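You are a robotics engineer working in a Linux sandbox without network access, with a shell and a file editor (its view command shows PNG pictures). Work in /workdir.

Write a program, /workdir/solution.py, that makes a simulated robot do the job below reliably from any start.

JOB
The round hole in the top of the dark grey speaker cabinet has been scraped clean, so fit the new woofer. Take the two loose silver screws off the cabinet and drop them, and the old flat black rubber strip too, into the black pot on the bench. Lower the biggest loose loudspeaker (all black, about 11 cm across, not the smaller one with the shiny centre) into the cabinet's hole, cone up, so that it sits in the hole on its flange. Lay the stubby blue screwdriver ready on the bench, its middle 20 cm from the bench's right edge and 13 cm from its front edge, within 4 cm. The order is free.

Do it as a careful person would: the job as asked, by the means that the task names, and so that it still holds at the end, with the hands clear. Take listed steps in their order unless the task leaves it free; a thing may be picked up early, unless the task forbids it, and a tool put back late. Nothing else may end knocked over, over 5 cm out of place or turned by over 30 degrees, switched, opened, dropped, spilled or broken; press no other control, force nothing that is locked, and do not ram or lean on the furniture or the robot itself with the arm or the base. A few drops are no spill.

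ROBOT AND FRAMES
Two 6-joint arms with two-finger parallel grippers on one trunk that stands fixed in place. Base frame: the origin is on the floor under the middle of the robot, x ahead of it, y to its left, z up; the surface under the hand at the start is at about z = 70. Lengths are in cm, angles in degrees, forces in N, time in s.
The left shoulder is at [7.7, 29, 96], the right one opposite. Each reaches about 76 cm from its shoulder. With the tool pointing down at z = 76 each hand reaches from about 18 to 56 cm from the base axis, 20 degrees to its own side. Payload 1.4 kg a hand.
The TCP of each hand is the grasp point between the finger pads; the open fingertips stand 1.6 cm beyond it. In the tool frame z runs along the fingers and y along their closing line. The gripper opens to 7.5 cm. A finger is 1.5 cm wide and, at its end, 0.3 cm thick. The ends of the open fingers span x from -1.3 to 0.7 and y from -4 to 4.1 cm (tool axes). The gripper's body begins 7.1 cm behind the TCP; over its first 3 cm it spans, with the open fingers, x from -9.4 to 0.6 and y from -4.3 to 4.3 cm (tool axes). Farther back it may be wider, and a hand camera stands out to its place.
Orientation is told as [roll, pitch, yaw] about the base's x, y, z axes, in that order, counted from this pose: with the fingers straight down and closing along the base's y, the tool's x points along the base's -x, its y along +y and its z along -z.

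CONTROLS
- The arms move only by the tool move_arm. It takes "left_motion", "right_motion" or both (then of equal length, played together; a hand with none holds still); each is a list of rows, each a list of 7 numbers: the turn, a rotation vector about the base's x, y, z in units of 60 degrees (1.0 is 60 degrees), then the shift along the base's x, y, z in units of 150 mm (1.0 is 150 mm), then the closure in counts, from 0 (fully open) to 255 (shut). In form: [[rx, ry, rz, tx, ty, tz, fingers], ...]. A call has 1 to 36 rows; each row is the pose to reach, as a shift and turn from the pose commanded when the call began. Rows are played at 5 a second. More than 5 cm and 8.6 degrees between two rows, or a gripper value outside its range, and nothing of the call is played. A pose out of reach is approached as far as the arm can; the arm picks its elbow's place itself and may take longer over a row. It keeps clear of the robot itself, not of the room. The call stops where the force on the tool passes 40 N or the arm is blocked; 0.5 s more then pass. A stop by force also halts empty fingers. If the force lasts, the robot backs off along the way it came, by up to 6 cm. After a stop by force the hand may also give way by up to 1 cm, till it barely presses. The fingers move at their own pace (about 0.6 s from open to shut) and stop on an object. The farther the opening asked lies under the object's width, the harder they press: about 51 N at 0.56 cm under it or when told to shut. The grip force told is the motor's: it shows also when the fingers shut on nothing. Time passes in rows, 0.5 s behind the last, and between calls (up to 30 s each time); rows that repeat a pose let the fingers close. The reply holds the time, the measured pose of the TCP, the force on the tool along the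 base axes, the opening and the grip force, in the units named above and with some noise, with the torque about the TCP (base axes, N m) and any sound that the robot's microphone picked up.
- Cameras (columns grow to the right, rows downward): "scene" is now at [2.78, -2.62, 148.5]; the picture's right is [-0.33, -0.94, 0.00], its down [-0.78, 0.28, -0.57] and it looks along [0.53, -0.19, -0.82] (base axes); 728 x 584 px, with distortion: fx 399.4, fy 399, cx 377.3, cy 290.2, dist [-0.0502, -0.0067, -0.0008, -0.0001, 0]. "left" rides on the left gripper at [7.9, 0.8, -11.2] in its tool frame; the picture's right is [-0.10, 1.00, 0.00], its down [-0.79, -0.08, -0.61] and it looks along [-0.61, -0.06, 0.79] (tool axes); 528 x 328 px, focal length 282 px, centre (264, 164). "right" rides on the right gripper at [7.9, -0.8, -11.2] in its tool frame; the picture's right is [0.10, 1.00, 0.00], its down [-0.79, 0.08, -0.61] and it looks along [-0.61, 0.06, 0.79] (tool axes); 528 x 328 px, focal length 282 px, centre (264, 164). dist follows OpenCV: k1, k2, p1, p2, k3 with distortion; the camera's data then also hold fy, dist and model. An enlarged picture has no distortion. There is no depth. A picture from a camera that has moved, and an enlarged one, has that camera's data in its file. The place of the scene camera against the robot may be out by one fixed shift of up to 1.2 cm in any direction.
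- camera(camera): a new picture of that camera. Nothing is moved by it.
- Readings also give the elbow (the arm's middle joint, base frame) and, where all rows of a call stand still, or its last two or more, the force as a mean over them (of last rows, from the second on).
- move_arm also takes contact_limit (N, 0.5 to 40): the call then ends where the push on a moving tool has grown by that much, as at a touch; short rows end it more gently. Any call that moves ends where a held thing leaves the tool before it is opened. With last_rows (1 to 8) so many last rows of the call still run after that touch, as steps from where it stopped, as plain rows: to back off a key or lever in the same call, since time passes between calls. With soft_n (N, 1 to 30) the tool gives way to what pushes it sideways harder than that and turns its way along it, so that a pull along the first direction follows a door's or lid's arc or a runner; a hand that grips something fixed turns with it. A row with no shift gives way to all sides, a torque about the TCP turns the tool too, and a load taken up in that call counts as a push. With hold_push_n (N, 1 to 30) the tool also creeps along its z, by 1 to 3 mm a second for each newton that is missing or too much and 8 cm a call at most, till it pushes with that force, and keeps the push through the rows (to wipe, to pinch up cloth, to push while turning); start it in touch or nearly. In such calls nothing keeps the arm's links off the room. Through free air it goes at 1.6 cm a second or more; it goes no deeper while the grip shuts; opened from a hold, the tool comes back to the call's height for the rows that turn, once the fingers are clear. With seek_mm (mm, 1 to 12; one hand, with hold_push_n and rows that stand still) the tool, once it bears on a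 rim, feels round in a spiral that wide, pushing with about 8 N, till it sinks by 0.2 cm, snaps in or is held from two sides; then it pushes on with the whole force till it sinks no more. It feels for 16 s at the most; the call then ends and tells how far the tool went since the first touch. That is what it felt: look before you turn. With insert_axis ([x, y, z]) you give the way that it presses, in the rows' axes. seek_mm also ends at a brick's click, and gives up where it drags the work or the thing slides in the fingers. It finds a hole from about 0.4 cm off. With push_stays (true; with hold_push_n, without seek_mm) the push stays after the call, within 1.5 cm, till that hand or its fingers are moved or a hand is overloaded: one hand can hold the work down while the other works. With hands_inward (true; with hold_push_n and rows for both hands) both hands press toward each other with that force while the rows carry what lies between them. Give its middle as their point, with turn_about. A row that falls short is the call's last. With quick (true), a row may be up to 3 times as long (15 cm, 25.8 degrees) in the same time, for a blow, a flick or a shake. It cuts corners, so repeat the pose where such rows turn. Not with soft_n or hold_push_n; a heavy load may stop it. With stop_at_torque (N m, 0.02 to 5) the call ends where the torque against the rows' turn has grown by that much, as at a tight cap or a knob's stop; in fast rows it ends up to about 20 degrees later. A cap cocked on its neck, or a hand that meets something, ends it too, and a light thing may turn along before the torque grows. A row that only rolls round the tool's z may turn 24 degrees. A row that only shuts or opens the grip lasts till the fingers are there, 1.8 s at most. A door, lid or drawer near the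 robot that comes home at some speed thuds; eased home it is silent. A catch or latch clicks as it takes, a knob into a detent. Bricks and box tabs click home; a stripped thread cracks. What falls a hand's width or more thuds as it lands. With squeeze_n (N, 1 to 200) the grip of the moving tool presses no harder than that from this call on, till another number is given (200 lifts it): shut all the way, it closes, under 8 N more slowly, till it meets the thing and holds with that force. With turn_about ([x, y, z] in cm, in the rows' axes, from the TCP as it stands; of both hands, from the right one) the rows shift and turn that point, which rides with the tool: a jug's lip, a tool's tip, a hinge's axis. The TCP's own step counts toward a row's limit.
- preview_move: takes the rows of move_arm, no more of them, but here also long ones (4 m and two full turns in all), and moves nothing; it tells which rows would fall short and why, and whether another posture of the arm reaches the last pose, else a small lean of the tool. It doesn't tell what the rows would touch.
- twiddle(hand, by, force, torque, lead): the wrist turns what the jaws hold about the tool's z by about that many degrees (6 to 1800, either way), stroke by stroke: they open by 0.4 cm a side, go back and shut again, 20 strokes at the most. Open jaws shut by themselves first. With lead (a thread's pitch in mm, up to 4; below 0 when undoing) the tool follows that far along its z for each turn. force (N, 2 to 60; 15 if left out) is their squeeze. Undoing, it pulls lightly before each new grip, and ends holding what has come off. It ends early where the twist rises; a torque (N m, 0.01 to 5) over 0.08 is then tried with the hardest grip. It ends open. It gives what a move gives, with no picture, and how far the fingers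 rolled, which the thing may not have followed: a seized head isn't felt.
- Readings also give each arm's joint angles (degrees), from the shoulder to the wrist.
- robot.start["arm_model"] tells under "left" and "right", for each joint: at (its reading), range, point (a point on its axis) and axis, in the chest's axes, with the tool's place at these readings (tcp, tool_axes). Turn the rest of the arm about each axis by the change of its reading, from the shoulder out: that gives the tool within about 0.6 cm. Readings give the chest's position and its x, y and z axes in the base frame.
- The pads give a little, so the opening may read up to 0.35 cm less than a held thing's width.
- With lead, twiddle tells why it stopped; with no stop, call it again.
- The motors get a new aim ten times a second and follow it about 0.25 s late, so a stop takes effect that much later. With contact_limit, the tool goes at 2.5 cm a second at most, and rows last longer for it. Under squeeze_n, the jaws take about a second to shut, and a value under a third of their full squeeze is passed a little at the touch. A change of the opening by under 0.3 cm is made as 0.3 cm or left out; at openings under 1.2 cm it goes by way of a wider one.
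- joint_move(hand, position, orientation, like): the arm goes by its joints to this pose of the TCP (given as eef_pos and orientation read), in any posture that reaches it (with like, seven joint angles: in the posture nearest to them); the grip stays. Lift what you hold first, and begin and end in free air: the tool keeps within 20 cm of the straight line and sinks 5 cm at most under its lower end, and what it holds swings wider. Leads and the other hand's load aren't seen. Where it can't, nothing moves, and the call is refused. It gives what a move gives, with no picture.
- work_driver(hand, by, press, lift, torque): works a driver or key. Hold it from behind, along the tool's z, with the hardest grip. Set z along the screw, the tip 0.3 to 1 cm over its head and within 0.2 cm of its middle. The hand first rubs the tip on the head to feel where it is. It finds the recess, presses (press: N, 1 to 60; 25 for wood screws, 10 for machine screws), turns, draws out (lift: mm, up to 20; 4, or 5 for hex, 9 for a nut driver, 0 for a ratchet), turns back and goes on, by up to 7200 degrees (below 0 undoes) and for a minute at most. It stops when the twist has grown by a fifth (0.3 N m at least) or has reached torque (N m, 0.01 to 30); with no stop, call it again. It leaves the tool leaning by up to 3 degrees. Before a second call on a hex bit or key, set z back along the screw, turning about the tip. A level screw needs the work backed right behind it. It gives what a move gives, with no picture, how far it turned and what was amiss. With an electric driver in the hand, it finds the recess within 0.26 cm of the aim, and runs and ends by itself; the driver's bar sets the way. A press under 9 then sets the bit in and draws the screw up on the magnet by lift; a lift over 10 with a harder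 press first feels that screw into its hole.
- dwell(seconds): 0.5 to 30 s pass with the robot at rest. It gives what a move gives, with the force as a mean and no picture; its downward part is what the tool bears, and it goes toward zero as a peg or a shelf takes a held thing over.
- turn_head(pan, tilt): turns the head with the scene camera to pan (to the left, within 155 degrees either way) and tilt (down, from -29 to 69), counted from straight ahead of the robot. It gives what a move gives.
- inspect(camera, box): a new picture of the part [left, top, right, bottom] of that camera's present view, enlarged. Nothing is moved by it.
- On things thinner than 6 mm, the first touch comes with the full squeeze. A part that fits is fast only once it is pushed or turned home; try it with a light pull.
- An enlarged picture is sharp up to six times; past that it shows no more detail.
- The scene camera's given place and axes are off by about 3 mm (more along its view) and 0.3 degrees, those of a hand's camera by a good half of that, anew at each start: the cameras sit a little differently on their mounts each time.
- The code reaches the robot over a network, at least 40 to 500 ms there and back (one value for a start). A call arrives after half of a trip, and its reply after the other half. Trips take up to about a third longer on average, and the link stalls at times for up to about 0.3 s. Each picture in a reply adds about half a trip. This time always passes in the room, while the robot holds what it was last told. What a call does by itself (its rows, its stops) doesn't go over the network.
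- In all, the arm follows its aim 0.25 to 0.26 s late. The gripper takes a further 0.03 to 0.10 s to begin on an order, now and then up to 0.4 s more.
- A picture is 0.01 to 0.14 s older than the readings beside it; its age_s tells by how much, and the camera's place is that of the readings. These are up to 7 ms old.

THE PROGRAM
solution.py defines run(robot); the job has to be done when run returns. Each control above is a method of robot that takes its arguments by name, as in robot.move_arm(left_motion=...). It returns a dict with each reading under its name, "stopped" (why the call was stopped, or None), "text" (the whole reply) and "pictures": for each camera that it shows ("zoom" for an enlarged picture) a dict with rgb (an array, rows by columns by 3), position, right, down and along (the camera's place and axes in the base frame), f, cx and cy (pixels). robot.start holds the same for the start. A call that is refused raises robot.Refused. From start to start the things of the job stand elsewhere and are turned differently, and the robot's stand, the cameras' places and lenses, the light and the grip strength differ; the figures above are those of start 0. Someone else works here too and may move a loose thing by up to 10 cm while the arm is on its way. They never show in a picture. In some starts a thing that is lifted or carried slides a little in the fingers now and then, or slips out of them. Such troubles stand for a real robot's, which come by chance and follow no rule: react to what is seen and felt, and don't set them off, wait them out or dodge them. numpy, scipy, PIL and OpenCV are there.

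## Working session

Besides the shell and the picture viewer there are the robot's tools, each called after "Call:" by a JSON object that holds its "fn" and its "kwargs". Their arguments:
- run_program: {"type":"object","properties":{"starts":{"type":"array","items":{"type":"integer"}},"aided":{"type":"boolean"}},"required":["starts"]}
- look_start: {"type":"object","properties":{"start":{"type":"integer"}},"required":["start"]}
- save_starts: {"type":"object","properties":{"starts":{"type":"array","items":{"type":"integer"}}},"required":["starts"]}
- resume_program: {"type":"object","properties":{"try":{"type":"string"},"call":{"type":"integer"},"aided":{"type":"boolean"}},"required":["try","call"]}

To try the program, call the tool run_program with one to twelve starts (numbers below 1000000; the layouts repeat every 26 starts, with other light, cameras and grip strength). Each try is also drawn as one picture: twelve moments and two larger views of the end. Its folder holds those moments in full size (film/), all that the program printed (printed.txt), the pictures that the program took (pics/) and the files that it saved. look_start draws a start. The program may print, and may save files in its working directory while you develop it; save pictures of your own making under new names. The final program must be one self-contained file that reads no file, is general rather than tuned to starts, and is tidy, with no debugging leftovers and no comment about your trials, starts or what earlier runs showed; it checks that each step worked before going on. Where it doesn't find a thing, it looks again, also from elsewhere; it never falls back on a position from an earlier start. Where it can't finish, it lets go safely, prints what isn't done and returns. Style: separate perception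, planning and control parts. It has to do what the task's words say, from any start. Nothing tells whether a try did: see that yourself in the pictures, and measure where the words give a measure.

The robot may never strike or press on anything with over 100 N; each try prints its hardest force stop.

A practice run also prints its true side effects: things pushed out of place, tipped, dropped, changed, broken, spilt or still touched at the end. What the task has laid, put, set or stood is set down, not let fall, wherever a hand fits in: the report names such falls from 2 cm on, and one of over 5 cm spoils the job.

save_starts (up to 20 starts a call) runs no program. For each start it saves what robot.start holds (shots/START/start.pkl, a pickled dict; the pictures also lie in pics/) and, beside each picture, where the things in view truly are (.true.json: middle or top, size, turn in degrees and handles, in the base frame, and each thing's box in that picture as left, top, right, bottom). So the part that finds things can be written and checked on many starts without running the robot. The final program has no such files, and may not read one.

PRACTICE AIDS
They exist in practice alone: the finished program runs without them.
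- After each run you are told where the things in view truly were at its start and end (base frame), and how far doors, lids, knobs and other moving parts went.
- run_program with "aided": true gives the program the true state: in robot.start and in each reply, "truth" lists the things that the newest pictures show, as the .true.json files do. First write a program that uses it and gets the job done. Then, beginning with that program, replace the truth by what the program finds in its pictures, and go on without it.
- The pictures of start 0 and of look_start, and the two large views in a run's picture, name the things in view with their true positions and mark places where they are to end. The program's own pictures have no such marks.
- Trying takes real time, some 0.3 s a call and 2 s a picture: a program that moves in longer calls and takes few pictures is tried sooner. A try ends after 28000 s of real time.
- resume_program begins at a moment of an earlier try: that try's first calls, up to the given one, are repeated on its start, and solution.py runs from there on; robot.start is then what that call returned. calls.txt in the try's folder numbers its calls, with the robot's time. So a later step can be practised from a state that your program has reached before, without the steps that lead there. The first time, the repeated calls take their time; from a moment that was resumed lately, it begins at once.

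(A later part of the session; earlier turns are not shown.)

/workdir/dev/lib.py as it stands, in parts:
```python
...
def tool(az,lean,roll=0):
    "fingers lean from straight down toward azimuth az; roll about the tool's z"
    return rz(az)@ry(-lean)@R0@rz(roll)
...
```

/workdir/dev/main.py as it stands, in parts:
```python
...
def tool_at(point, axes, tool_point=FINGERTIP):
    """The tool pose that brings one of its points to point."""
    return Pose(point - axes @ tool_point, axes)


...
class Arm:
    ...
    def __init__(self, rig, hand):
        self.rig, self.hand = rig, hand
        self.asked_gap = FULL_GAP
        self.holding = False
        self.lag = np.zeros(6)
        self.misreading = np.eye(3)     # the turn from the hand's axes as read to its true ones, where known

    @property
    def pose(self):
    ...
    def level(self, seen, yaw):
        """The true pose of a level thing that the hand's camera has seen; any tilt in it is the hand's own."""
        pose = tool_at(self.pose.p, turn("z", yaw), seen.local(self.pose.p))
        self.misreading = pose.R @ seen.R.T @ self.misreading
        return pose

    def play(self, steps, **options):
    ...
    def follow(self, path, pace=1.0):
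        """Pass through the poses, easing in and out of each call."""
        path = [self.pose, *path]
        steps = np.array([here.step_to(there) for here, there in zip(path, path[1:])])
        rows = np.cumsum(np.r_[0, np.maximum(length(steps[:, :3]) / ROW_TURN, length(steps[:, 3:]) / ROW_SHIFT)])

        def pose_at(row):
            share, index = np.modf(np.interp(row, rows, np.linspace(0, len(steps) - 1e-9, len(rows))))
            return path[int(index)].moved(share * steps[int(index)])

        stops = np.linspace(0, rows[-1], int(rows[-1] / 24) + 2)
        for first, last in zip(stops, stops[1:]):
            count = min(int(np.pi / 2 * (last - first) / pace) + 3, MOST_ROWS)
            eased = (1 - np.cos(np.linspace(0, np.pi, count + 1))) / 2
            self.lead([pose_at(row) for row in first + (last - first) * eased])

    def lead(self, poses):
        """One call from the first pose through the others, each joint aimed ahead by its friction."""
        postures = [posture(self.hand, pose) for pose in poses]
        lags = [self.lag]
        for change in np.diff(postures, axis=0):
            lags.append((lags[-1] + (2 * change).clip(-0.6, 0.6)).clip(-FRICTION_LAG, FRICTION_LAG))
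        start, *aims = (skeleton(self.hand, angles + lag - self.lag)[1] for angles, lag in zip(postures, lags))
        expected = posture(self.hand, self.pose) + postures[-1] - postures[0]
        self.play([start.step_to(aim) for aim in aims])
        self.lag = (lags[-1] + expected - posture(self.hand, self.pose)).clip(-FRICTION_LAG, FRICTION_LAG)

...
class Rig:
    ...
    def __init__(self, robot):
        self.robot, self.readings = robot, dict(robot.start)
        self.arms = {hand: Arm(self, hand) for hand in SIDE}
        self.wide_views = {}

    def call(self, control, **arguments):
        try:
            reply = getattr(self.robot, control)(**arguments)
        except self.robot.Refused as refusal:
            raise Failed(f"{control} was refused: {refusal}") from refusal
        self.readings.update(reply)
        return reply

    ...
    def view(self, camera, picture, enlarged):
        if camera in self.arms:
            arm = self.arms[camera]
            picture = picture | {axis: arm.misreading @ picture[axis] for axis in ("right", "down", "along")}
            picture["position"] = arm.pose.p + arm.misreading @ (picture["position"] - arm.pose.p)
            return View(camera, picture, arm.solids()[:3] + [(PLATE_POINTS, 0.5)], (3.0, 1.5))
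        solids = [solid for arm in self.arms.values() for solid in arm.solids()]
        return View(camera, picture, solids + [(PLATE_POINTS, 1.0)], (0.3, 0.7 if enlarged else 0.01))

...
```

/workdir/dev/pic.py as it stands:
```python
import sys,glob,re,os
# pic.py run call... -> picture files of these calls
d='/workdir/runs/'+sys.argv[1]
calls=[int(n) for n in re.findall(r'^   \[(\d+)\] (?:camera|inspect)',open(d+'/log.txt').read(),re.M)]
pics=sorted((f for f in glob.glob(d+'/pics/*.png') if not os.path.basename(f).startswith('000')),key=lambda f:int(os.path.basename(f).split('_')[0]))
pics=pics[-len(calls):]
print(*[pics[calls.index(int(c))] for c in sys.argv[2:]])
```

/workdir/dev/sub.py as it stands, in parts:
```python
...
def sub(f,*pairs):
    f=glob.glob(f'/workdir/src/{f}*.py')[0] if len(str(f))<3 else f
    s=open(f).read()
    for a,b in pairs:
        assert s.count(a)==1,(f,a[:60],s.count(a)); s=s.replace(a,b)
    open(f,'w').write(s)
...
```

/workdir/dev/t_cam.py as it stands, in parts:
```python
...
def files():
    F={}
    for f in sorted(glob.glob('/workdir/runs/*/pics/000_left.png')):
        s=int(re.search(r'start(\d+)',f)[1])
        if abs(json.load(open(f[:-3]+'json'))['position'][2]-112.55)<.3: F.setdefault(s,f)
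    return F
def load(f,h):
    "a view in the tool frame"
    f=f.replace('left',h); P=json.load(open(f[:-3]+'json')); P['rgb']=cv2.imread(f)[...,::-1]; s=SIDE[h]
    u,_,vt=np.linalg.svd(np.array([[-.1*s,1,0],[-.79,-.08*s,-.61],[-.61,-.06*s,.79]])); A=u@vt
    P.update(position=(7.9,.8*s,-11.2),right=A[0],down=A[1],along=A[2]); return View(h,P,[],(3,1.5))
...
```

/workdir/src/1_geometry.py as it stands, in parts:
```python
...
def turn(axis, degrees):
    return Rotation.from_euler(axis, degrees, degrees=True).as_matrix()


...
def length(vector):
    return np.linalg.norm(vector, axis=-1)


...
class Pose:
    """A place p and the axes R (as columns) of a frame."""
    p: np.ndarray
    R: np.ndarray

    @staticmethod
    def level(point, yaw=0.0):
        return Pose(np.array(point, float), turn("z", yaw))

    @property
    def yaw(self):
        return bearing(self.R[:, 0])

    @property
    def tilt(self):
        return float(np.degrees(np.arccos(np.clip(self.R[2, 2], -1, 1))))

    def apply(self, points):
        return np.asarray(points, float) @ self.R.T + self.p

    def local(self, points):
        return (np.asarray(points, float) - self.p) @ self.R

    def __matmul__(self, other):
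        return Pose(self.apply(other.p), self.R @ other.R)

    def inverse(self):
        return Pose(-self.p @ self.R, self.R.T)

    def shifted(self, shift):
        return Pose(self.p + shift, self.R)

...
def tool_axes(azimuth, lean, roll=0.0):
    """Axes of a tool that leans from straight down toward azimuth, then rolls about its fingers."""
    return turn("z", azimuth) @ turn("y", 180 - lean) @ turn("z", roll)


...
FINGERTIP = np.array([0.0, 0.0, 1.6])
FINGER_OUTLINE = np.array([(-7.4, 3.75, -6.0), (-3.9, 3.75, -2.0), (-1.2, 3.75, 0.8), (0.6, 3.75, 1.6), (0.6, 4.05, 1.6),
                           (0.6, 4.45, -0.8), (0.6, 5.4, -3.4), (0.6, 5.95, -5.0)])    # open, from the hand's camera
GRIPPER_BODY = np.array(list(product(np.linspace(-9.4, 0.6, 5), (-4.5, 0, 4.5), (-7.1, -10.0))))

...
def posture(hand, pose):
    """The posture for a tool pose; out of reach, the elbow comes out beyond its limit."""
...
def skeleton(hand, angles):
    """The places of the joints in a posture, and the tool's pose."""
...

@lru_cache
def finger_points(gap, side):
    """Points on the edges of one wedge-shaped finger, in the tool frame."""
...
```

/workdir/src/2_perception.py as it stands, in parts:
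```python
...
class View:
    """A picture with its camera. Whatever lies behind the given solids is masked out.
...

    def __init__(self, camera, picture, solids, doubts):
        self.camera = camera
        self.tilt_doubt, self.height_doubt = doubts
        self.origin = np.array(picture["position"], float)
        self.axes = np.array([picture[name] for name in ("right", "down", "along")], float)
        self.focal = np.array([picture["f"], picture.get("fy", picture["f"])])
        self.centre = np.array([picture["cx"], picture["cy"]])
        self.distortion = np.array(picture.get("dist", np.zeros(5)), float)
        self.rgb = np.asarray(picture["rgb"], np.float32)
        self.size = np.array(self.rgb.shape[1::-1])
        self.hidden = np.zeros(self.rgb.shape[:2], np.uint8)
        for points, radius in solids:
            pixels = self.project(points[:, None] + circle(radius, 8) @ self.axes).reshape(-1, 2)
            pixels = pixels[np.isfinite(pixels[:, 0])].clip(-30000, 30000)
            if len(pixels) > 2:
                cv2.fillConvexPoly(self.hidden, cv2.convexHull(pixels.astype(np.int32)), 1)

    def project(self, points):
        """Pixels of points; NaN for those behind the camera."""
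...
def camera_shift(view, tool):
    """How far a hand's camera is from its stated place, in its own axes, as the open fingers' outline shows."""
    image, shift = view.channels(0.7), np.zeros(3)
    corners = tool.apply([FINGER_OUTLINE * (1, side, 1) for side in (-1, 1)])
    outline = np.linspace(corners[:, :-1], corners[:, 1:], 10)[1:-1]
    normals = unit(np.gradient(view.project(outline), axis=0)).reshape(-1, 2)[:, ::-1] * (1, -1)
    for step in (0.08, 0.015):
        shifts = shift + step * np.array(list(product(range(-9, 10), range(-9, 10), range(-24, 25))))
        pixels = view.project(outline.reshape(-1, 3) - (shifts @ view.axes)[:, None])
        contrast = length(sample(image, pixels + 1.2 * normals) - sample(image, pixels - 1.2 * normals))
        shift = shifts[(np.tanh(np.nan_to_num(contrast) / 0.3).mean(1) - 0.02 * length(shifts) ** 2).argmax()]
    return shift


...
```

```bash
cd /workdir; cat src/3_planning.py; cat dev/t_cam.py dev/t_cam2.py
```

```text
# --------------------------------------------------------------------------
# Planning: from poses of things to poses and paths of a hand
# --------------------------------------------------------------------------

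SCREW_GAP, PINCH_GAP, WOOFER_GAP, DRIVER_GAP, FULL_GAP = 2.6, 3.8, 2.8, 6.4, 7.5
FINGER_WIDTH = 1.5
FINGER_CORNER = np.array([0.6, 0.0, 1.6])    # the lowest point of leaning fingers
HEAD_DEPTH = 1.05                            # how far that goes below the head of an upright screw
PAST_FINGERS, BETWEEN_FINGERS = 19, 27       # lines of sight of the hand's camera, from the tool's z
CLOSE_VIEW = 23.0                            # from the hand's camera to a small thing on the bench
HOVER = 15.0                                 # so high the woofer clears the cabinet, though the arm sags
SECOND_GRASP = 30.0                          # the cost of setting a thing down and taking it anew
WOOFER_SOLIDS = [(circle(EAR_RADIUS, 12), 0.5), (circle(MAGNET_RADIUS, 8) - WOOFER_HEIGHT * UP, 0.5)]


@dataclass
class Scene:
    """The bench, and the poses of the things as last seen."""
    bench: Bench = field(default_factory=Bench)
    poses: dict = field(default_factory=dict)

    def in_front(self, points, margin=1.0):
        """Which points are over the uncluttered part of the bench, in front of the cabinet."""
        return (((self.poses["cabinet"].p - points) @ heading(self.bench.yaw) > 8 + 2 * margin)
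                & self.bench.holds(points, margin))

    def bare(self, points, margin=1.0):
        """Which points are over that part of the bench, and clear of the larger things on it."""
        things = [block for name, block in self.blocks().items() if name in self.poses]
        return self.in_front(points, margin) & np.all([thing.distance(points) > 1.3 * margin for thing in things], 0)

    def free_spots(self):
        """Points of the bench where there is room to set a thing down."""
        spots = np.array(list(product(range(28, 55, 4), range(-40, 41, 5), [BENCH_Z])))
        return spots[self.bare(spots, 7)]

    def edge_area(self, edge):
        """The middle and the reach of the area in which an edge of the bench is looked for."""
        cabinet = Pose.level(self.poses["cabinet"].p, self.bench.yaw)
        return (cabinet.apply((-45, 15, 0)), 26) if edge == "front edge" else (cabinet.apply((-25, -22, 0)), 20)

    def blocks(self):
        shapes = {"pot": ((0, 0, 0), (0, 0), POT_RING + 0.2),
                  "woofer": ((0, 0, 0), (0, 0), EAR_RADIUS),
                  "screwdriver": ((0, 0, DRIVER_RADIUS), (3.1, 0), DRIVER_RADIUS),
                  "cabinet": ((np.mean(CABINET_X), 0, 0), (np.ptp(CABINET_X) / 2, CABINET_HALF_WIDTH), 0)}
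        blocks = {name: Block(self.poses[name] @ Pose.level(top), half_size, radius)
                  for name, (top, half_size, radius) in shapes.items() if name in self.poses}
        blocks["plate"] = replace(PLATE, radius=0.5)
        blocks["trunk"] = Block(Pose.level((-2, 0, 170)), (7, 7))
        blocks["bench"] = Block(Pose.level((0, 0, BENCH_Z)), radius=200)
        if "cabinet" in self.poses:
            cabinet = self.poses["cabinet"]
            for x, y in CABINET_FEET:
                blocks["foot", x, y] = Block(cabinet @ Pose.level((x, y, FOOT_HEIGHT)), radius=FOOT_RADIUS)
            back = at_height(cabinet.p + 42 * heading(self.bench.yaw), BENCH_Z + 10)
            blocks["back of the bench"] = Block(Pose.level(back, self.bench.yaw), (50, 100))
        return blocks


@dataclass
class Space:
    """The room that an arm has. Its fingers and load may come near the blocks named in touching."""
    hand: str
    blocks: dict
    gap: float
    touching: tuple = ()
    load: tuple = ()

    def clearances(self, angles):
        """How far the arm, and the fingers with their load, are from the nearest block."""
        joints, tool = skeleton(self.hand, angles)
        fingers = finger_solids(tool, self.gap) + [(tool.apply(points), radius) for points, radius in self.load]
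        least = []
        for solids, ignored in ((arm_solids(joints, tool), ()), (fingers, self.touching)):
            points = np.vstack([points for points, _ in solids])
            radii = np.concatenate([np.full(len(points), radius) for points, radius in solids])
            least.append(min((block.distance(points) - radii).min()
                             for name, block in self.blocks.items() if name not in ignored))
        return np.array(least)

    def strain(self, *poses):
        """A cost that grows as the poses come near joint limits and obstacles; infinite beyond them."""
        postures = (posture(self.hand, pose) for pose in poses)
        postures = list(takewhile(lambda angles: joint_margin(angles) > 2, postures))
        if len(postures) < len(poses):
            return np.inf
        margin = min(map(joint_margin, postures))
        arm, fingers = np.min([self.clearances(angles) for angles in postures], axis=0)
        if min(arm, fingers) < 0.1:
            return np.inf
        stretch = max(0, STEADY_ELBOW - min(angles[2] for angles in postures))
        return 10 / min(margin, 20) + (stretch / 10) ** 2 + 4 / min(arm, 4) + 0.7 / min(fingers, 2)

    def taking(self, view, *poses):
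        """The strain of a look with the fingers wide open, or of the poses that follow, whichever is more."""
        strain = self.strain(*poses)
        return max(strain, replace(self, gap=FULL_GAP).strain(view)) if np.isfinite(strain) else strain

    def burden(self, angles):
        """A cost that grows once the load is so far out that it bends the wrist's soft joint too much."""
        joints, tool = skeleton(self.hand, angles)
        lever = (tool.apply(self.load[0][0].mean(0)) - joints[2]) @ heading(angles[0])
        return max(0, lever - 19) ** 2 / 8

    def route(self, start, goal):
        """Tool poses from start to goal, straight in the joints or by way of one other posture.

        A load is kept as level as can be.
        """
        ends = np.array([posture(self.hand, start), posture(self.hand, goal)])
        first, last = map(self.clearances, ends)
        detours = np.random.default_rng(0).normal(0, np.outer(np.linspace(0, 45, 150), (1, 1, 1, 1, 1, 0)))
        best, least = None, np.inf
        for via in (ends.mean(0) + detours).clip(*(JOINT_LIMITS + (6, -6)).T):
            cost = length(ends - via).sum() / 100
            if cost < least:
                postures = np.vstack([np.linspace(ends[0], via, 10)[:-1], np.linspace(via, ends[1], 10)])
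                path = [skeleton(self.hand, angles)[1] for angles in postures]
                if self.load:
                    path = [unrolled(pose) for pose in path]
                    postures = [posture(self.hand, pose) for pose in path]
                    cost += (3 * max(abs(pose.R[2, 2]) for pose in path) + max(0, -min(map(joint_margin, postures)))
                             + max(map(self.burden, postures)) / 40 + max(pose.p[2] for pose in path) / 25)
                for angles, pose in zip(postures, path):
                    wanted = np.minimum(first + 0.3 * length(pose.p - start.p), last + 0.3 * length(pose.p - goal.p))
                    if cost < least:
                        cost += np.sum((wanted.clip(max=4.5) - self.clearances(angles)).clip(0) ** 2)
                if cost < least:
                    best, least = path, cost
        return best[1:-1] + [goal]

    def low_route(self, start, goal):
        """A route at the goal's height if that is free, so that a load that slips does not fall far."""
        path = replace(self, load=()).route(start, goal)
        low = [Pose(at_height(pose.p, goal.p[2]), pose.R) for pose in path]
        return low if np.isfinite(self.strain(*low)) else path


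def ranked(options):
    """The feasible ones among (cost, plan) pairs, the cheapest first."""
    return sorted((option for option in options if np.isfinite(option[0])), key=lambda option: option[0])


def cheapest(options, what):
    for _, plan in ranked(options):
        return plan
    raise Failed(f"no way to {what}")


def tool_at(point, axes, tool_point=FINGERTIP):
    """The tool pose that brings one of its points to point."""
    return Pose(point - axes @ tool_point, axes)


def viewing(point, axes, distance, sight=BETWEEN_FINGERS):
    return tool_at(point, axes, CAMERA + distance * turn("y", -sight) @ UP)


def unrolled(pose):
    """The pose rolled about the fingers till its x is level."""
    return pose @ Pose.level((0, 0, 0), wrap(bearing((pose.R[2, 1], -pose.R[2, 0])), 180))


def backed_off(pose, distance):
    return pose.shifted(-distance * pose.R[:, 2])


def parking(hand):
    return Pose(np.array([15.0, 52.0 * SIDE[hand], 104.0]), tool_axes(68 * SIDE[hand], 22))


def facing(hand, point):
    return bearing(point - shoulder(hand))


def plan_showing(scene, hand, pose, load):
    """The pose with the whole arm swung just so far that it does not hide its load from the head."""
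    def options():
        for swing in range(-20, 81, 10):
            swung = Pose.level(shoulder(hand), -SIDE[hand] * swing) @ pose.shifted(-shoulder(hand))
            joints, _ = skeleton(hand, posture(hand, swung))
            forearm = np.vstack([np.linspace(joints[1], joints[2], 8), joints[3]]) - EYE
            sights = unit(swung.apply(load[0][0]) - EYE)
            hidden = np.mean(length(np.cross(forearm[:, None], sights)).min(0) < 6)
            yield Space(hand, scene.blocks(), 0.0, load=load).strain(swung) + abs(swing) / 10 + 50 * hidden, swung

    return cheapest(options(), "show it to the camera")


def plan_overlook(scene, hand, point, azimuth, distance):
    """A pose from which the hand's camera looks at point as steeply as the arm allows."""
    space = Space(hand, scene.blocks(), SCREW_GAP)
    poses = {lean: viewing(point, tool_axes(azimuth, lean), distance, PAST_FINGERS) for lean in range(20, 65, 5)}
    return cheapest(((space.strain(pose) + lean / 20, pose) for lean, pose in poses.items()), "look closely")


def plan_look_down(scene, point):
    """A hand, and a pose from which its camera looks down at point, the picture's long side along x."""
    def options():
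        for hand, azimuth, lean, distance in product(SIDE, range(0, 360, 15), (-15, 0), (26, 32)):
            pose = viewing(point, tool_axes(azimuth, lean), distance)
            cost = Space(hand, scene.blocks(), FULL_GAP).strain(pose) + lean / 15 - distance / 6 - 2 * abs(pose.R[0, 1])
            yield cost, (hand, pose)

    return cheapest(options(), "look at the bench")


def screw_grasp(point, axes, depth):
    """Fingers on both sides of a point, their corner so deep below it and their edges equally far from it."""
    slope = length(axes[:2, 2]) / -axes[2, 2]
    beyond = (depth * slope - min(depth / slope, FINGER_WIDTH)) / 2
    return tool_at(point + beyond * heading(bearing(axes[:, 2])) - depth * UP, axes, FINGER_CORNER)


def screw_view(hand, head, axes):
    """The nearest steady pose from which the hand's camera sees the screw against what it stands on."""
    axes = tool_axes(bearing(axes[:, 2]), min(np.degrees(np.arccos(-axes[2, 2])), 54))
    for distance in range(18, 27, 2):
        pose = viewing(head, axes, distance, PAST_FINGERS)
        if posture(hand, pose)[2] > STEADY_ELBOW - 10:
            break
    return pose


def screw_options(scene, cabinet, screws, hands):
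    """Costs of the hands and their axes for taking the first screw.

    The fingertips keep away from the cabinet's edge; a screw that lies is best taken from above, across its shank.
    """
    screw, *others = screws
    blocks = replace(scene, poses=scene.poses | {"cabinet": cabinet}).blocks()
    blocks |= {other: Block(Pose.level(cabinet.apply(other.head)), radius=0.4) for other in others}
    point = cabinet.apply(screw.head if screw.upright else screw.lying.p)
    depth = HEAD_DEPTH if screw.upright else SCREW_RADIUS
    for hand in hands:
        dropping, space = drop_cost(scene, hand), Space(hand, blocks, SCREW_GAP, ("cabinet",))
        for skew, lean in product(range(-56, 57, 8), range(2, 75, 3)):
            azimuth = facing(hand, point) + skew
            grasp = screw_grasp(point, tool_axes(azimuth, lean), depth)
            strain = space.strain(grasp, grasp.shifted(2 * UP), screw_view(hand, point, grasp.R))
            tips = grasp.apply(FINGER_CORNER + np.outer((-1, 1), (0, SCREW_GAP / 2, 0)))
            overhang = max(0, 1.4 + blocks["cabinet"].distance(tips - 5 * UP).max())
            askew = abs(lean - 45) if screw.upright else lean + abs(wrap(azimuth - cabinet.yaw - screw.lying.yaw, 180))
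            yield dropping + strain + 3 * overhang ** 2 + askew / 20 + abs(skew) / 50, (hand, grasp.R)


def pinching_options(scene, thing, places):
    """Costs of the hands and their poses in the frame of a thin thing on the bench, at one of the places along it.

    Shutting fingers turn a skew thing straight.
    """
    for hand in SIDE:
        dropping, space = drop_cost(scene, hand), Space(hand, scene.blocks(), PINCH_GAP, ("bench",))
        for end, skew, lean, along in product((0, 180), (-30, 0, 30), range(-30, 31, 10), places):
            grip = tool_at(np.array([along, 0, 0]), tool_axes(end + skew, lean))
            grasp = thing @ grip
            strain = space.taking(viewing(thing.p, grasp.R, CLOSE_VIEW), grasp)
            yield dropping + strain + abs(lean + 10) / 20 + abs(along) + abs(skew) / 12, (hand, grip)


def over_pot(pot, axes):
    return tool_at(pot.p + 7 * UP - 6 * at_height(axes[:, 2], 0), axes)


def drop_options(scene, hand, best_lean=30):
    """Costs and tool axes for letting something go in the pot's mouth."""
    pot, space = scene.poses["pot"], Space(hand, scene.blocks(), 2.0, ("pot",))
    for skew, lean in product(range(-45, 46, 15), range(20, 51, 5)):
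        axes = tool_axes(facing(hand, pot.p) + skew, lean)
        strain = space.strain(over_pot(pot, axes), tool_at(pot.p - 2 * UP, axes))
        yield strain + abs(lean - best_lean) / 20 + abs(skew) / 100, axes


def drop_cost(scene, hand):
    return min(cost for cost, _ in drop_options(scene, hand)) + length(scene.poses["pot"].p - shoulder(hand)) / 20


def ear_grip(ear, skew, lean, roll):
    """The tool in the woofer's frame, one finger above an ear and one below."""
    return tool_at(WOOFER_RADIUS * heading(ear) - 0.12 * UP, tool_axes(ear + 180 + skew, lean, roll), (-0.3, 0, 0.7))


def tipping(tool):
    """How an ear moves as leaning fingers draw it flat, and so tip the woofer."""
    return -tool.R[2, 2] * (5 * UP + 4 * heading(bearing(tool.R[:, 2])))


def woofer_in_hand(skew, roll, droop=4):
    """The woofer in the tool's frame, once the fingers have drawn its flange flat between them."""
    return ear_grip(0, skew, 90 + droop, roll).inverse().shifted(0.35 * UP)


def woofer_load(skew, roll):
    return tuple((woofer_in_hand(skew, roll).apply(points), radius) for points, radius in WOOFER_SOLIDS)


def woofer_view(woofer, grasp):
    """A pose behind and above the grasp from which the hand's camera sees the whole flange."""
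    dip = Rotation.from_rotvec(30 * unit(np.cross(UP, grasp.R[:, 2])), degrees=True).as_matrix()
    return viewing(woofer.p, dip @ grasp.R, 30, 25)


def seating_options(scene, hand, skew, roll):
    """Costs and tool poses that hold the woofer in the hole, its far side on the panel."""
    cabinet = scene.poses["cabinet"]
    space = Space(hand, scene.blocks(), 1.0, ("cabinet", "woofer"))
    loaded = replace(space, load=woofer_load(skew, roll))
    for azimuth, lean in product(range(-120, 121, 5), (80, 84, 88)):
        seat = tool_at(cabinet.p + 0.9 * UP, tool_axes(azimuth, lean, roll), woofer_in_hand(skew, roll).p)
        strain = space.strain(seat, seat.shifted(HOVER * UP), backed_off(seat, 3))
        if np.isfinite(strain):
            yield strain + loaded.burden(posture(hand, seat)) + (88 - lean) / 10, seat


def coming_from(start, hand, options):
    """The options, each dearer by how far the joints have to turn from start."""
    return [(cost + length(posture(hand, pose) - posture(hand, start)) / 100, pose) for cost, pose in options]


def woofer_options(scene, woofer, skews=range(-60, 61, 10)):
    """Costs of the ways to pinch the woofer; very dear where the hand can't go on to seat it."""
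    for hand, skew, roll in product(SIDE, skews, (-90, 90)):
        space, seats = Space(hand, scene.blocks(), WOOFER_GAP, ("woofer",)), None
        for ear, lean, slant in product(range(0, 360, 90), range(40, 81, 5), (0, 0.4)):
            grip, lift = ear_grip(ear, skew, lean, roll), UP + slant * heading(0)
            grasp = woofer @ grip
            strain = space.taking(woofer_view(woofer, grasp), grasp, backed_off(grasp, 3),
                                  *(grasp.shifted(tipping(grasp) + height * lift) for height in (0, 4, 8)))
            if np.isfinite(strain):
                seats = list(seating_options(scene, hand, skew, roll)) if seats is None else seats
                seating = min((cost for cost, _ in coming_from(grasp, hand, seats)), default=SECOND_GRASP)
                steepness = ((80 - lean) / 15) ** 2 + max(0, 50 - lean)
                yield seating + strain + steepness + (skew / 20) ** 2 + 5 * slant, (hand, grip, skew, roll, lift)


def nudging_options(scene, best_azimuth):
    """Costs of the hands and their paths for pushing in over the rim of the hole."""
    hole = scene.poses["cabinet"].p
    for hand, azimuth, lean, roll in product(SIDE, range(-120, 121, 10), (70, 80), (-90, 0, 90)):
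        path = [tool_at(hole + height * UP - out * heading(azimuth), tool_axes(azimuth, lean, roll))
                for out, height in ((10, 6), (8, 1.8), (2, 1.8))]
        strain = Space(hand, scene.blocks(), 0.0, ("woofer",)).strain(*path)
        yield strain + abs(wrap(azimuth - best_azimuth)) / 10, (hand, path)


def laying_options(space, thing, grip, spot):
    """Costs and poses at spot for a thing that was taken, with grip, from the pose thing."""
    for spin in range(-180, 180, 15):
        pose = Pose.level(at_height(spot, thing.p[2]), thing.yaw + spin)
        tool = pose @ grip
        yield space.strain(tool, tool.shifted(6 * UP), backed_off(tool, 3)) + abs(spin) / 400, pose


def handle_options(space, screwdriver):
    """Costs and tool poses, in the screwdriver's frame, for gripping its handle."""
    for end, skew, lean, cant in product((0, 180), (-20, 0, 20), range(-30, 31, 15), range(-40, 41, 10)):
        grip = tool_at(np.array([DRIVER_HANDLE, 0, 0]), turn("x", cant) @ tool_axes(end + skew, lean), (-0.3, 0, 0.7))
        grasp = screwdriver @ grip
        strain = space.taking(viewing(screwdriver.p, grasp.R, CLOSE_VIEW), grasp, backed_off(grasp, 4))
        yield strain + abs(lean + 5) / 50 + (cant / 20) ** 2 + abs(skew) / 15, grip


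def screwdriver_options(scene, screwdriver, goal):
    """Costs of the hands and their grips for taking the screwdriver and laying it at goal."""
    for hand in SIDE:
        space = Space(hand, scene.blocks(), DRIVER_GAP, ("bench", "screwdriver"))
        for cost, grip in ranked(handle_options(space, screwdriver))[:40]:
            yield cost + min(cost for cost, _ in laying_options(space, screwdriver, grip, goal)), (hand, grip)
import os,sys,json,re,glob; os.environ['OMP_NUM_THREADS']='1'; sys.path.insert(0,'/workdir/dev')
from main import *
np.set_printoptions(precision=2,suppress=True,linewidth=170)
def files():
    F={}
    for f in sorted(glob.glob('/workdir/runs/*/pics/000_left.png')):
        s=int(re.search(r'start(\d+)',f)[1])
        if abs(json.load(open(f[:-3]+'json'))['position'][2]-112.55)<.3: F.setdefault(s,f)
    return F
def load(f,h):
    "a view in the tool frame"
    f=f.replace('left',h); P=json.load(open(f[:-3]+'json')); P['rgb']=cv2.imread(f)[...,::-1]; s=SIDE[h]
    u,_,vt=np.linalg.svd(np.array([[-.1*s,1,0],[-.79,-.08*s,-.61],[-.61,-.06*s,.79]])); A=u@vt
    P.update(position=(7.9,.8*s,-11.2),right=A[0],down=A[1],along=A[2]); return View(h,P,[],(3,1.5))
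if __name__=='__main__':
    F=files(); print(len(F),{(load(f,'left').focal[0],*load(f,'left').size) for f in F.values()})
    v=load(F[210],'right'); im=np.median([load(f,'right').rgb for f in F.values()]+[load(f,'left').rgb[:,::-1] for f in F.values()],0)
    im=cv2.resize((255*(im[...,::-1]/255)**.7).astype(np.uint8),None,fx=3,fy=3,interpolation=cv2.INTER_CUBIC)
    for side in(-1,1):
        for p in v.project(finger_points(7.5,side)): cv2.circle(im,tuple((3*p).astype(int)),2,(0,0,255),-1)
    cv2.imwrite('/tmp/m.png',im[330:900,100:1450])
import sys; sys.path.insert(0,'/workdir/dev')
from t_cam import *
import main
from scipy.optimize import minimize
F=files(); V=[(s,h,load(f,h)) for s,f in F.items() for h in SIDE]; I=Pose.level((0,0,0)); IM=[v.channels(.7) for _,_,v in V]
def score(O,S):
    c=np.array([O*(1,side,1) for side in(-1,1)]); o=np.linspace(c[:,:-1],c[:,1:],10)[1:-1]; out=[]
    for (s,h,v),im,sh in zip(V,IM,S):
        p=v.project(o-sh@v.axes); n=unit(np.gradient(p,axis=0)).reshape(1,-1,2)[...,::-1]*(1,-1); p=p.reshape(1,-1,2)
        out.append(np.tanh(length(sample(im,p+1.2*n)-sample(im,p-1.2*n))/.3).mean())
    return np.array(out)
idx=([0,1,2,3,4,5,5,6,7],[0,0,0,2,1,1,2,1,1])
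def mk(x): O=main.FINGER_OUTLINE.copy(); O[idx]=x; O[4,2]=O[3,2]; return O
for it in range(int(sys.argv[1])):
    S=np.array([camera_shift(v,I) for _,_,v in V]); sc=score(main.FINGER_OUTLINE,S)
    print('mean L',S[::2].mean(0),'R',S[1::2].mean(0),'sd',S.std(0),'max',abs(S).max(0),'score',np.percentile(sc,[0,5,50,100]))
    if it==int(sys.argv[1])-1: break
    S[::2]-=(S[::2].mean(0)+S[1::2].mean(0)*(-1,1,1))/2; S[1::2]-=S[1::2].mean(0)+S[::2].mean(0)*(-1,1,1)
    x0=main.FINGER_OUTLINE[idx]
    r=minimize(lambda x:-score(mk(x),S).mean(),x0,method='Nelder-Mead',options=dict(maxfev=500,initial_simplex=np.vstack([x0,x0+.05*np.eye(len(x0))])))
    main.FINGER_OUTLINE=mk(r.x).round(2); print(main.FINGER_OUTLINE.tolist(),r.fun)
print(*[f'{s}{h[0]}{x}' for (s,h,v),x in zip(V,S) if s in(262,236,172,186,154,111,191) or abs(x).max()>.7])
```

```bash
cd /workdir; cat dev/sub.py dev/build.sh; ls dev; nproc
python - <<'E'
import sys; sys.path.insert(0,'dev')
from sub import *
sub('1',("""FINGER_OUTLINE = np.array([(-7.4, 3.75, -6.0), (-3.9, 3.75, -2.0), (-1.2, 3.75, 0.8), (0.6, 3.75, 1.6), (0.6, 4.05, 1.6),
                           (0.6, 4.45, -0.8), (0.6, 5.4, -3.4), (0.6, 5.95, -5.0)])    # open, from the hand's camera
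""","""# The outline of an open finger, as the hand's camera sees it.
FINGER_OUTLINE = np.array([(-4.3, 3.75, -3.0), (-2.8, 3.75, -1.2), (-1.2, 3.75, 0.8), (0.6, 3.75, 1.6),
                           (0.6, 4.05, 1.6), (0.6, 4.45, -0.8), (0.6, 5.4, -3.4), (0.6, 5.95, -5.0), (0.6, 6.1, -6.2)])
"""))
E
bash dev/build.sh dev/hook.py
sed -i 's/out.append(np.tanh(length(sample(im,p+1.2\*n)-sample(im,p-1.2\*n))\/.3).mean())/out.append(np.tanh(np.nan_to_num(length(sample(im,p+1.2*n)-sample(im,p-1.2*n)))\/.3).mean())/; s/^idx=.*/idx=([0,1,2,3,4,5,5,6,7,8],[0,0,0,2,1,1,2,1,1,1])/' dev/t_cam2.py; grep -n "nan_to\|^idx" dev/t_cam2.py
cat > /tmp/ov.py <<'E'
import sys; sys.path.insert(0,'/workdir/dev')
from t_cam import *
F=files(); v=load(F[210],'right'); I=Pose.level((0,0,0))
im=np.median([load(f,'right').rgb for f in F.values()]+[load(f,'left').rgb[:,::-1] for f in F.values()],0)
im=cv2.resize((255*(im[...,::-1]/255)**.6).astype(np.uint8),None,fx=3,fy=3,interpolation=cv2.INTER_CUBIC)
for side in(-1,1):
    p=(3*v.project(FINGER_OUTLINE*(1,side,1))+1).astype(np.int32); cv2.polylines(im,[p],False,(0,0,255),1)
cv2.imwrite('/tmp/m.png',im[330:,50:1550])
E
python /tmp/ov.py
```

```text
import glob
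def sub(f,*pairs):
    f=glob.glob(f'/workdir/src/{f}*.py')[0] if len(str(f))<3 else f
    s=open(f).read()
    for a,b in pairs:
        assert s.count(a)==1,(f,a[:60],s.count(a)); s=s.replace(a,b)
    open(f,'w').write(s)
def put(f,start,new):
    "replace the top-level (or same-indent) definition beginning with start"
    import re
    f=glob.glob(f'/workdir/src/{f}*.py')[0]; s=open(f).read(); assert s.count('\n'+start)==1,(f,start,s.count('\n'+start))
    i=s.index('\n'+start)+1; ind=len(start)-len(start.lstrip())
    m=re.compile(r'\n\n+(?= {0,%d}\S)'%ind).search(s,i); j=m.start() if m else len(s.rstrip())
    open(f,'w').write(s[:i]+new.strip('\n')+s[j:])
#!/bin/bash
# build.sh [hook.py] : joins the parts; with a hook, appends it for development; ONLY="Strip," picks steps
cd /workdir; python3 - "$@" <<'Q'
import glob,sys,os
s='\n\n'.join(open(f).read() for f in sorted(glob.glob('src/[0-9]*.py')))
open('dev/main.py','w').write(s)
if sys.argv[1:]: s=s.replace('        yield Pose(weight.sum(0)','        _S.append(scores[k, i, j]); yield Pose(weight.sum(0)')
if os.environ.get('ONLY'): s=s.replace('(Screws, Strip, Woofer, Screwdriver)','('+os.environ['ONLY']+')')
open('solution.py','w').write(s+''.join('\n\n'+open(f).read() for f in sys.argv[1:]))
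Q
__pycache__
build.sh
ds.py
gp.py
held.py
hook.py
kin0.py
lg.sh
lib.py
main.py
mont.py
pic.py
r_data.py
r_sag.py
r_woofer.py
rep.py
ringfit.py
sl.sh
sub.py
t_all.py
t_bs.py
t_cam.py
t_cam2.py
t_depth.py
t_edge.py
t_find.py
t_g.py
t_hw.py
t_ly.py
t_ly2.py
t_mv.py
t_plan.py
t_s.py
t_sc.py
t_scene.py
t_w.py
t_why.py
truth.py
wgap.py
why.py
wslip.py
x1.py
x2.py
x3.py
x4.py
x5.py
x6.py
x7.py
2
10:        out.append(np.tanh(np.nan_to_num(length(sample(im,p+1.2*n)-sample(im,p-1.2*n)))/.3).mean())
12:idx=([0,1,2,3,4,5,5,6,7,8],[0,0,0,2,1,1,2,1,1,1])
```

View /tmp/m.png

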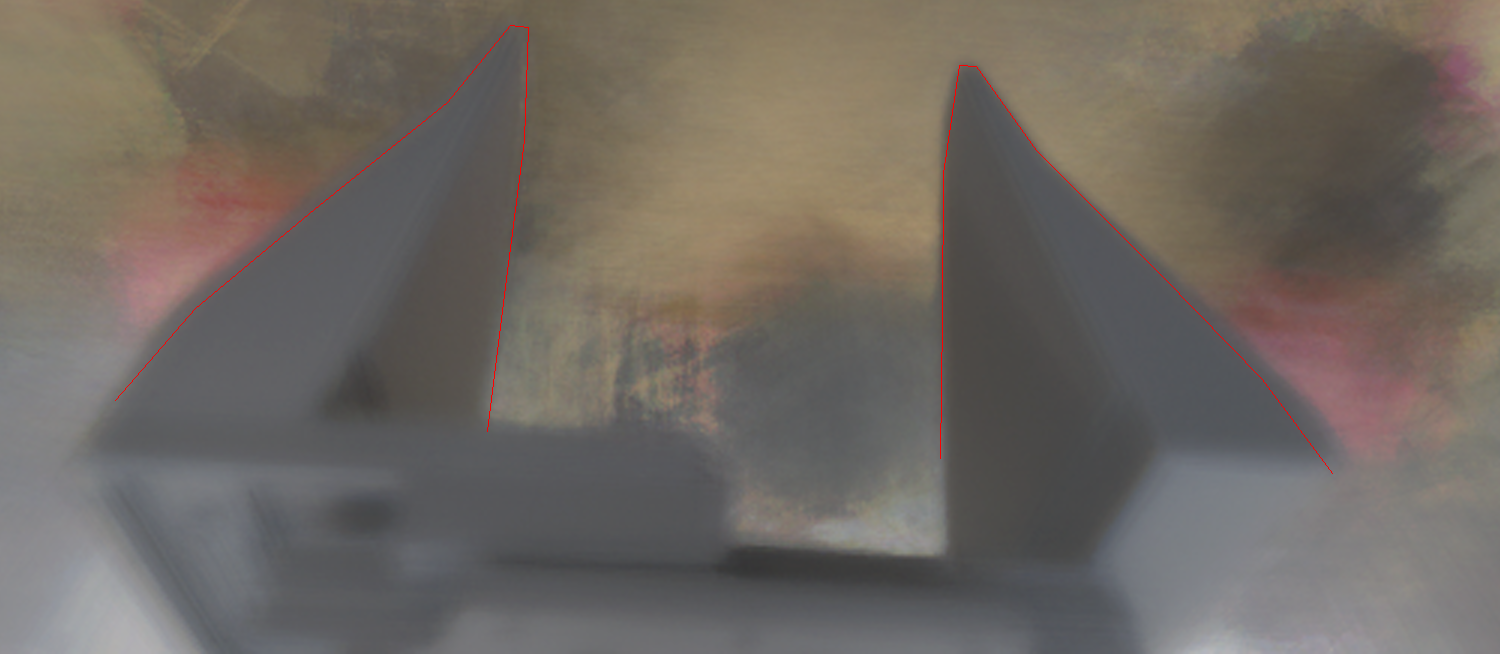

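```bash
cd /workdir; cp dev/main.py /tmp/main_cam.py; (nohup python dev/t_cam2.py 3 > /tmp/cam2.txt 2>&1 &); cat dev/t_depth.py; cat dev/hook.py; cat dev/rep.py
```

```text
import sys; sys.path.insert(0,'/workdir/dev')
from t_hw import *
from multiprocessing import Pool
def f(c):
    name,h,f,prior=c; n=name.split(':')[1]; L=open(os.path.dirname(os.path.dirname(f))+'/log.txt').read()
    a,b=L.split(f'[{n}] inspect'); p=re.findall(r'plan reach it \(\S+ \(\w+ <\[(.*?)\] y(\S+) t(\d+).0> (\S+) (\S+)',a)[-1]
    lean,skew,roll=180-int(p[2]),int(p[3]),int(p[4]); pos=np.array(p[0].split(),float)
    grip=min((ear_grip(e,skew,lean,roll) for e in range(0,360,90)),key=lambda g:length(g.p-pos))
    g=re.findall(r'gap (\S+) .*squeeze_n',b.split('## Worker.Woofer.done')[0])
    v,T=load(h,f); w=seek_woofer(v,prior)
    if not w or not g: return None
    M=prior.R@w.R.T; G=prior@grip; Gr=Pose(G.p,M.T@G.R)
    lever=lambda P:P.p-skeleton(h,posture(h,P))[0][2]
    e=(M-np.eye(3))@(lever(Gr)-lever(T))@G.R; e[1]*=np.sign(G.R[2,1])
    return e[2],f'{e[2]:.1f}(x{e[0]:.1f},u{e[1]:.1f}) {name[:3]}{h[0]}{lean}/{skew*roll//90} {",".join(g)}'
if __name__=='__main__':
    print(' | '.join(s for _,s in sorted(filter(None,Pool().map(f,list(cases(sys.argv[1:])))))))
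# ---- development hook
import sys as _sys, functools as _ft, time as _time
_sys.path.insert(0,'/workdir/dev')
np.set_printoptions(precision=2,suppress=True,linewidth=200)
_log=open('log.txt','w'); _n=[0]; _T={}; _rig=[None]
def _p(*a): print(*a,file=_log,flush=True)
def _f(x):
    if isinstance(x,Pose): return f'<{x.p} y{x.yaw:.0f} t{x.tilt:.1f}>'
    if isinstance(x,Pattern): return [k for k,v in globals().items() if isinstance(v,Pattern) and v.probes is x.probes][0]
    if isinstance(x,View): return x.camera
    if isinstance(x,Screw): return f'S{x.head if x.upright else _f(x.lying)}'
    if isinstance(x,list) and len(x)>6: return _f(x[len(x)//2])
    if isinstance(x,(list,tuple)): return '('+' '.join(map(_f,x))+')'
    if isinstance(x,np.ndarray) and x.shape==(3,3): return f'az{bearing(x[:,2]):.0f}/{np.degrees(np.arccos(np.clip(-x[2,2],-1,1))):.0f}'
    if isinstance(x,float): return f'{x:.2f}'
    return str(x) if x is None or isinstance(x,(str,int,np.ndarray,np.bool_)) else '.'
def _wrap(f,name):
    @_ft.wraps(f)
    def g(*a,**k):
        if name.startswith('Worker'): _p('##',name)
        try: r=f(*a,**k)
        except Failed as e: _p('  !!',name,e); raise
        if hasattr(r,'__next__') and not name.startswith('Worker'): _S.clear(); r=list(r); _p('  ',name,_f(a[1]),'->',len(r),_f(r[:3]),np.array(_S[:3])); return iter(r)
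        if not name.startswith('Worker'): _p('  ',name,_f(a),'->',_f(r))
        return r
    return g
for _k in list(globals()):
    if _k.startswith(('find_','sight_','screws_on')) or _k in('fit_ring','fit_woofer','bench_yaw','confirm','hole_filling'): globals()[_k]=_wrap(globals()[_k],_k)
for _C in (Step,IntoPot,Screws,Strip,Woofer,Screwdriver):
  for _k,_v in list(vars(_C).items()):
    if _k in('done','take','put','let_go','set_down','release','nudge'): setattr(_C,_k,_wrap(_v,'Worker.'+_C.__name__+'.'+_k))
_fin=Step.finish
def _finish(self):
    r=_fin(self); b=self.scene.bench
    _p('#### FINISHED',self.name,r,self.rig.readings['time_s'],'goal',b.point(DRIVER_PLACE) if len(b.edges)==2 else None,'yaw',b.yaw); return r
Step.finish=_finish
_S=[]
_ch=cheapest
def cheapest(o,what):
    o=list(o); _p('   plan',what,_f(min(o,key=lambda x:x[0],default=None))); return _ch(o,what)
_run=run
def run(robot):
    try: _run(robot)
    except SystemExit: print('CUT')
_call=Rig.call
def _c(self,control,**a):
    if _n[0]>420: raise SystemExit
    _rig[0]=self; _n[0]+=1; r=_call(self,control,**a)
    if control=='move_arm':
        h='left' if 'left_motion' in a else 'right'; P=self.arms[h].pose; m=a[h+'_motion']
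        _p(f'   [{_n[0]}] {h[0]} {len(m)}r',np.array(m[-1][3:6])*15,'->',P.p,_f(P.R),'F',r[h+'_ft_force'],'gap',r[h+'_finger_gap'],r['stopped'] or '',*(['q',r[h+'_joint angles']] if r['stopped'] else []),*[k for k in a if 'motion' not in k],*[l for l in r['text'].split('\n') if 'sound' in l.lower() or 'leant' in l or 'out of reach' in l])
    else:
        _p(f'   [{_n[0]}]',control,a.get('camera',''))
        for t in r.get('truth') or []:
            if any(w in t['name'] for w in('screw','strip','four-inch','pot','subwoofer')) and 'centre' in t:
                v=(t['centre'],t.get('yaw'),t.get('tilt'))
                if v not in _T.setdefault(t['name'],[v]): _p('       TRUE',t['name'],*v)
                _T[t['name']].append(v)
    return r
Rig.call=_c
import sys,glob,re; sys.path.insert(0,'/workdir/dev')
import numpy as np
from truth import full
np.set_printoptions(precision=1,suppress=True)
for d in sorted(glob.glob(f'/workdir/runs/{sys.argv[1]}_*'),key=lambda d:int(d.split('start')[1])):
    s=int(d.split('start')[1]); F=full(s); L=open(d+'/log.txt').read()
    g=re.findall(r'goal \[(.*?)\]',L); calls=re.findall(r'^   \[(\d+)\]',L,re.M)[-1]
    seq=''.join({'Screws':'s','Strip':'t','Woofer':'W','Screwdriver':'D'}[x] for x in re.findall(r'## Worker\.(\w+)\.take',L))
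    print(s,f'L{s%26}',calls,seq,'true goal',F['goal'][:2],'est',g and (np.array(g[-1].split(),float)-F['goal'])[:2],'hole',F['hole'][:2])
```

```bash
cd /workdir; python - <<'E'
import sys; sys.path.insert(0,'dev')
from sub import *
sub('1',("""@lru_cache
def finger_points""",'''def bent(hand, pose, rotation):
    """The tool's pose once the wrist has given way by the rotation."""
    pivot = skeleton(hand, posture(hand, pose))[0][2]
    return Pose(pivot, rotation) @ pose.shifted(-pivot)


@lru_cache
def finger_points'''))
sub('4',('''    @property
    def pose(self):
        readings = self.rig.readings
        return Pose(np.array(readings[self.hand + "_eef_pos"], float),
                    self.misreading @ turn("xyz", readings[self.hand + "_orientation"]) @ tool_axes(0, 0))
''','''    @property
    def reading(self):
        readings = self.rig.readings
        return Pose(np.array(readings[self.hand + "_eef_pos"], float),
                    turn("xyz", readings[self.hand + "_orientation"]) @ tool_axes(0, 0))

    @property
    def pose(self):
        return bent(self.hand, self.reading, self.misreading)

    def as_read(self, pose):
        return bent(self.hand, pose, self.misreading.T)
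'''),('''        pose = tool_at(self.pose.p, turn("z", yaw), seen.local(self.pose.p))
        self.misreading = pose.R @ seen.R.T @ self.misreading
        return pose
''','''        place = self.pose.local(seen.p)
        self.misreading = turn("z", yaw) @ seen.R.T @ self.misreading
        return Pose.level(self.pose.apply(place), yaw)
'''),("path = [self.pose, *path]","path = [self.reading, *map(self.as_read, path)]"),
("expected = posture(self.hand, self.pose) +","expected = posture(self.hand, self.reading) +"),
("expected - posture(self.hand, self.pose))","expected - posture(self.hand, self.reading))"),
('''        self.wide_views = {}

''','''        self.wide_views = {}
        for hand, arm in self.arms.items():
            picture = self.call("camera", camera=hand)["pictures"][hand]
            arm.camera_shift = camera_shift(View(hand, picture), arm.pose)

'''),
('''            picture = picture | {axis: arm.misreading @ picture[axis] for axis in ("right", "down", "along")}
            picture["position"] = arm.pose.p + arm.misreading @ (picture["position"] - arm.pose.p)
''','''            picture = picture | {axis: arm.misreading @ picture[axis] for axis in ("right", "down", "along")}
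            picture["position"] = arm.pose.apply(arm.reading.local(picture["position"]) + arm.camera_shift)
'''),
('''where known
''','''where known
        self.camera_shift = np.zeros(3)
'''))
sub('2',("def __init__(self, camera, picture, solids, doubts):","def __init__(self, camera, picture, solids=(), doubts=(0, 0)):"),
("its stated place, in its own axes, as the open","its stated place, in the tool's axes, as the open"),
("""length(shifts) ** 2).argmax()]
    return shift
""","""length(shifts) ** 2).argmax()]
    return shift @ view.axes @ tool.R
"""))
E
cat /tmp/cam2.txt; cat dev/t_hw.py
```

```text
import os,sys,json,re,glob,subprocess; os.environ['OMP_NUM_THREADS']='1'; sys.path.insert(0,'/workdir/dev')
import main
from main import *
np.set_printoptions(precision=2,suppress=True)
def cases(pats):
  for d in sorted(sum((glob.glob('/workdir/runs/'+a) for a in pats),[])):
    L=open(d+'/log.txt').read()
    for n,h,p,y in re.findall(r'\[(\d+)\] inspect (left|right)\n(?: +TRUE.*\n)* +fit_woofer \(\w+ <\[(.*?)\] y(\S+)',L):
        f=subprocess.check_output(['python3','/workdir/dev/pic.py',d.split('/')[-1],n],text=True).strip()
        yield d[-3:]+':'+n,h,f,Pose.level(np.array(p.split(),float),float(y))
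def load(h,f):
    P=json.load(open(f[:-4]+'.json')); P['rgb']=cv2.imread(f)[...,::-1]; s=SIDE[h]
    A=np.array([[-.1*s,1,0],[-.79,-.08*s,-.61],[-.61,-.06*s,.79]]); u,_,vt=np.linalg.svd(np.array([P[k] for k in('right','down','along')]).T@A); R=u@vt
    T=Pose(np.array(P['position'])-R@(7.9,.8*s,-11.2),R)
    return View(h,P,finger_solids(T,7.5)+[(T.apply(GRIPPER_BODY),.2),(PLATE_POINTS,.5)],(3.,1.5)),T
if __name__=='__main__':
  fp=main.fit_pose; rec={}
  def fit(prior,errors,doubts,guess):
    r=fp(prior,errors,doubts,guess); rec[id(r)]=(r,errors(r)); return r
  main.fit_pose=fit
  for name,h,f,prior in cases(sys.argv[1:]):
    v,T=load(h,f); w=seek_woofer(v,prior)
    if not w: print(name,None); continue
    e=rec[id(w)][1]; l=T.local(w.p)-CAMERA
    print(f'{name} n{len(e)//2} e{abs(e).max():.1f} t{w.tilt:.0f} y{wrap(w.yaw-prior.yaw):.0f} s{np.degrees(np.arctan2(-l[0],l[2])):.0f}/{l[1]*-np.sign(T.R[2,1]):.1f}',end=' | ')
```

```bash
cd /workdir; python - <<'E'
import sys; sys.path.insert(0,'dev')
from sub import *
sub('4',('''        for hand, arm in self.arms.items():
            picture = self.call("camera", camera=hand)["pictures"][hand]
            arm.camera_shift = camera_shift(View(hand, picture), arm.pose)
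''',''),('''        self.camera_shift = np.zeros(3)
''','''        self.camera_shift = camera_shift(View(hand, rig.readings["pictures"][hand]), self.reading)
'''))
E
sleep 420; cat /tmp/cam2.txt
```

```text
(no output)
```

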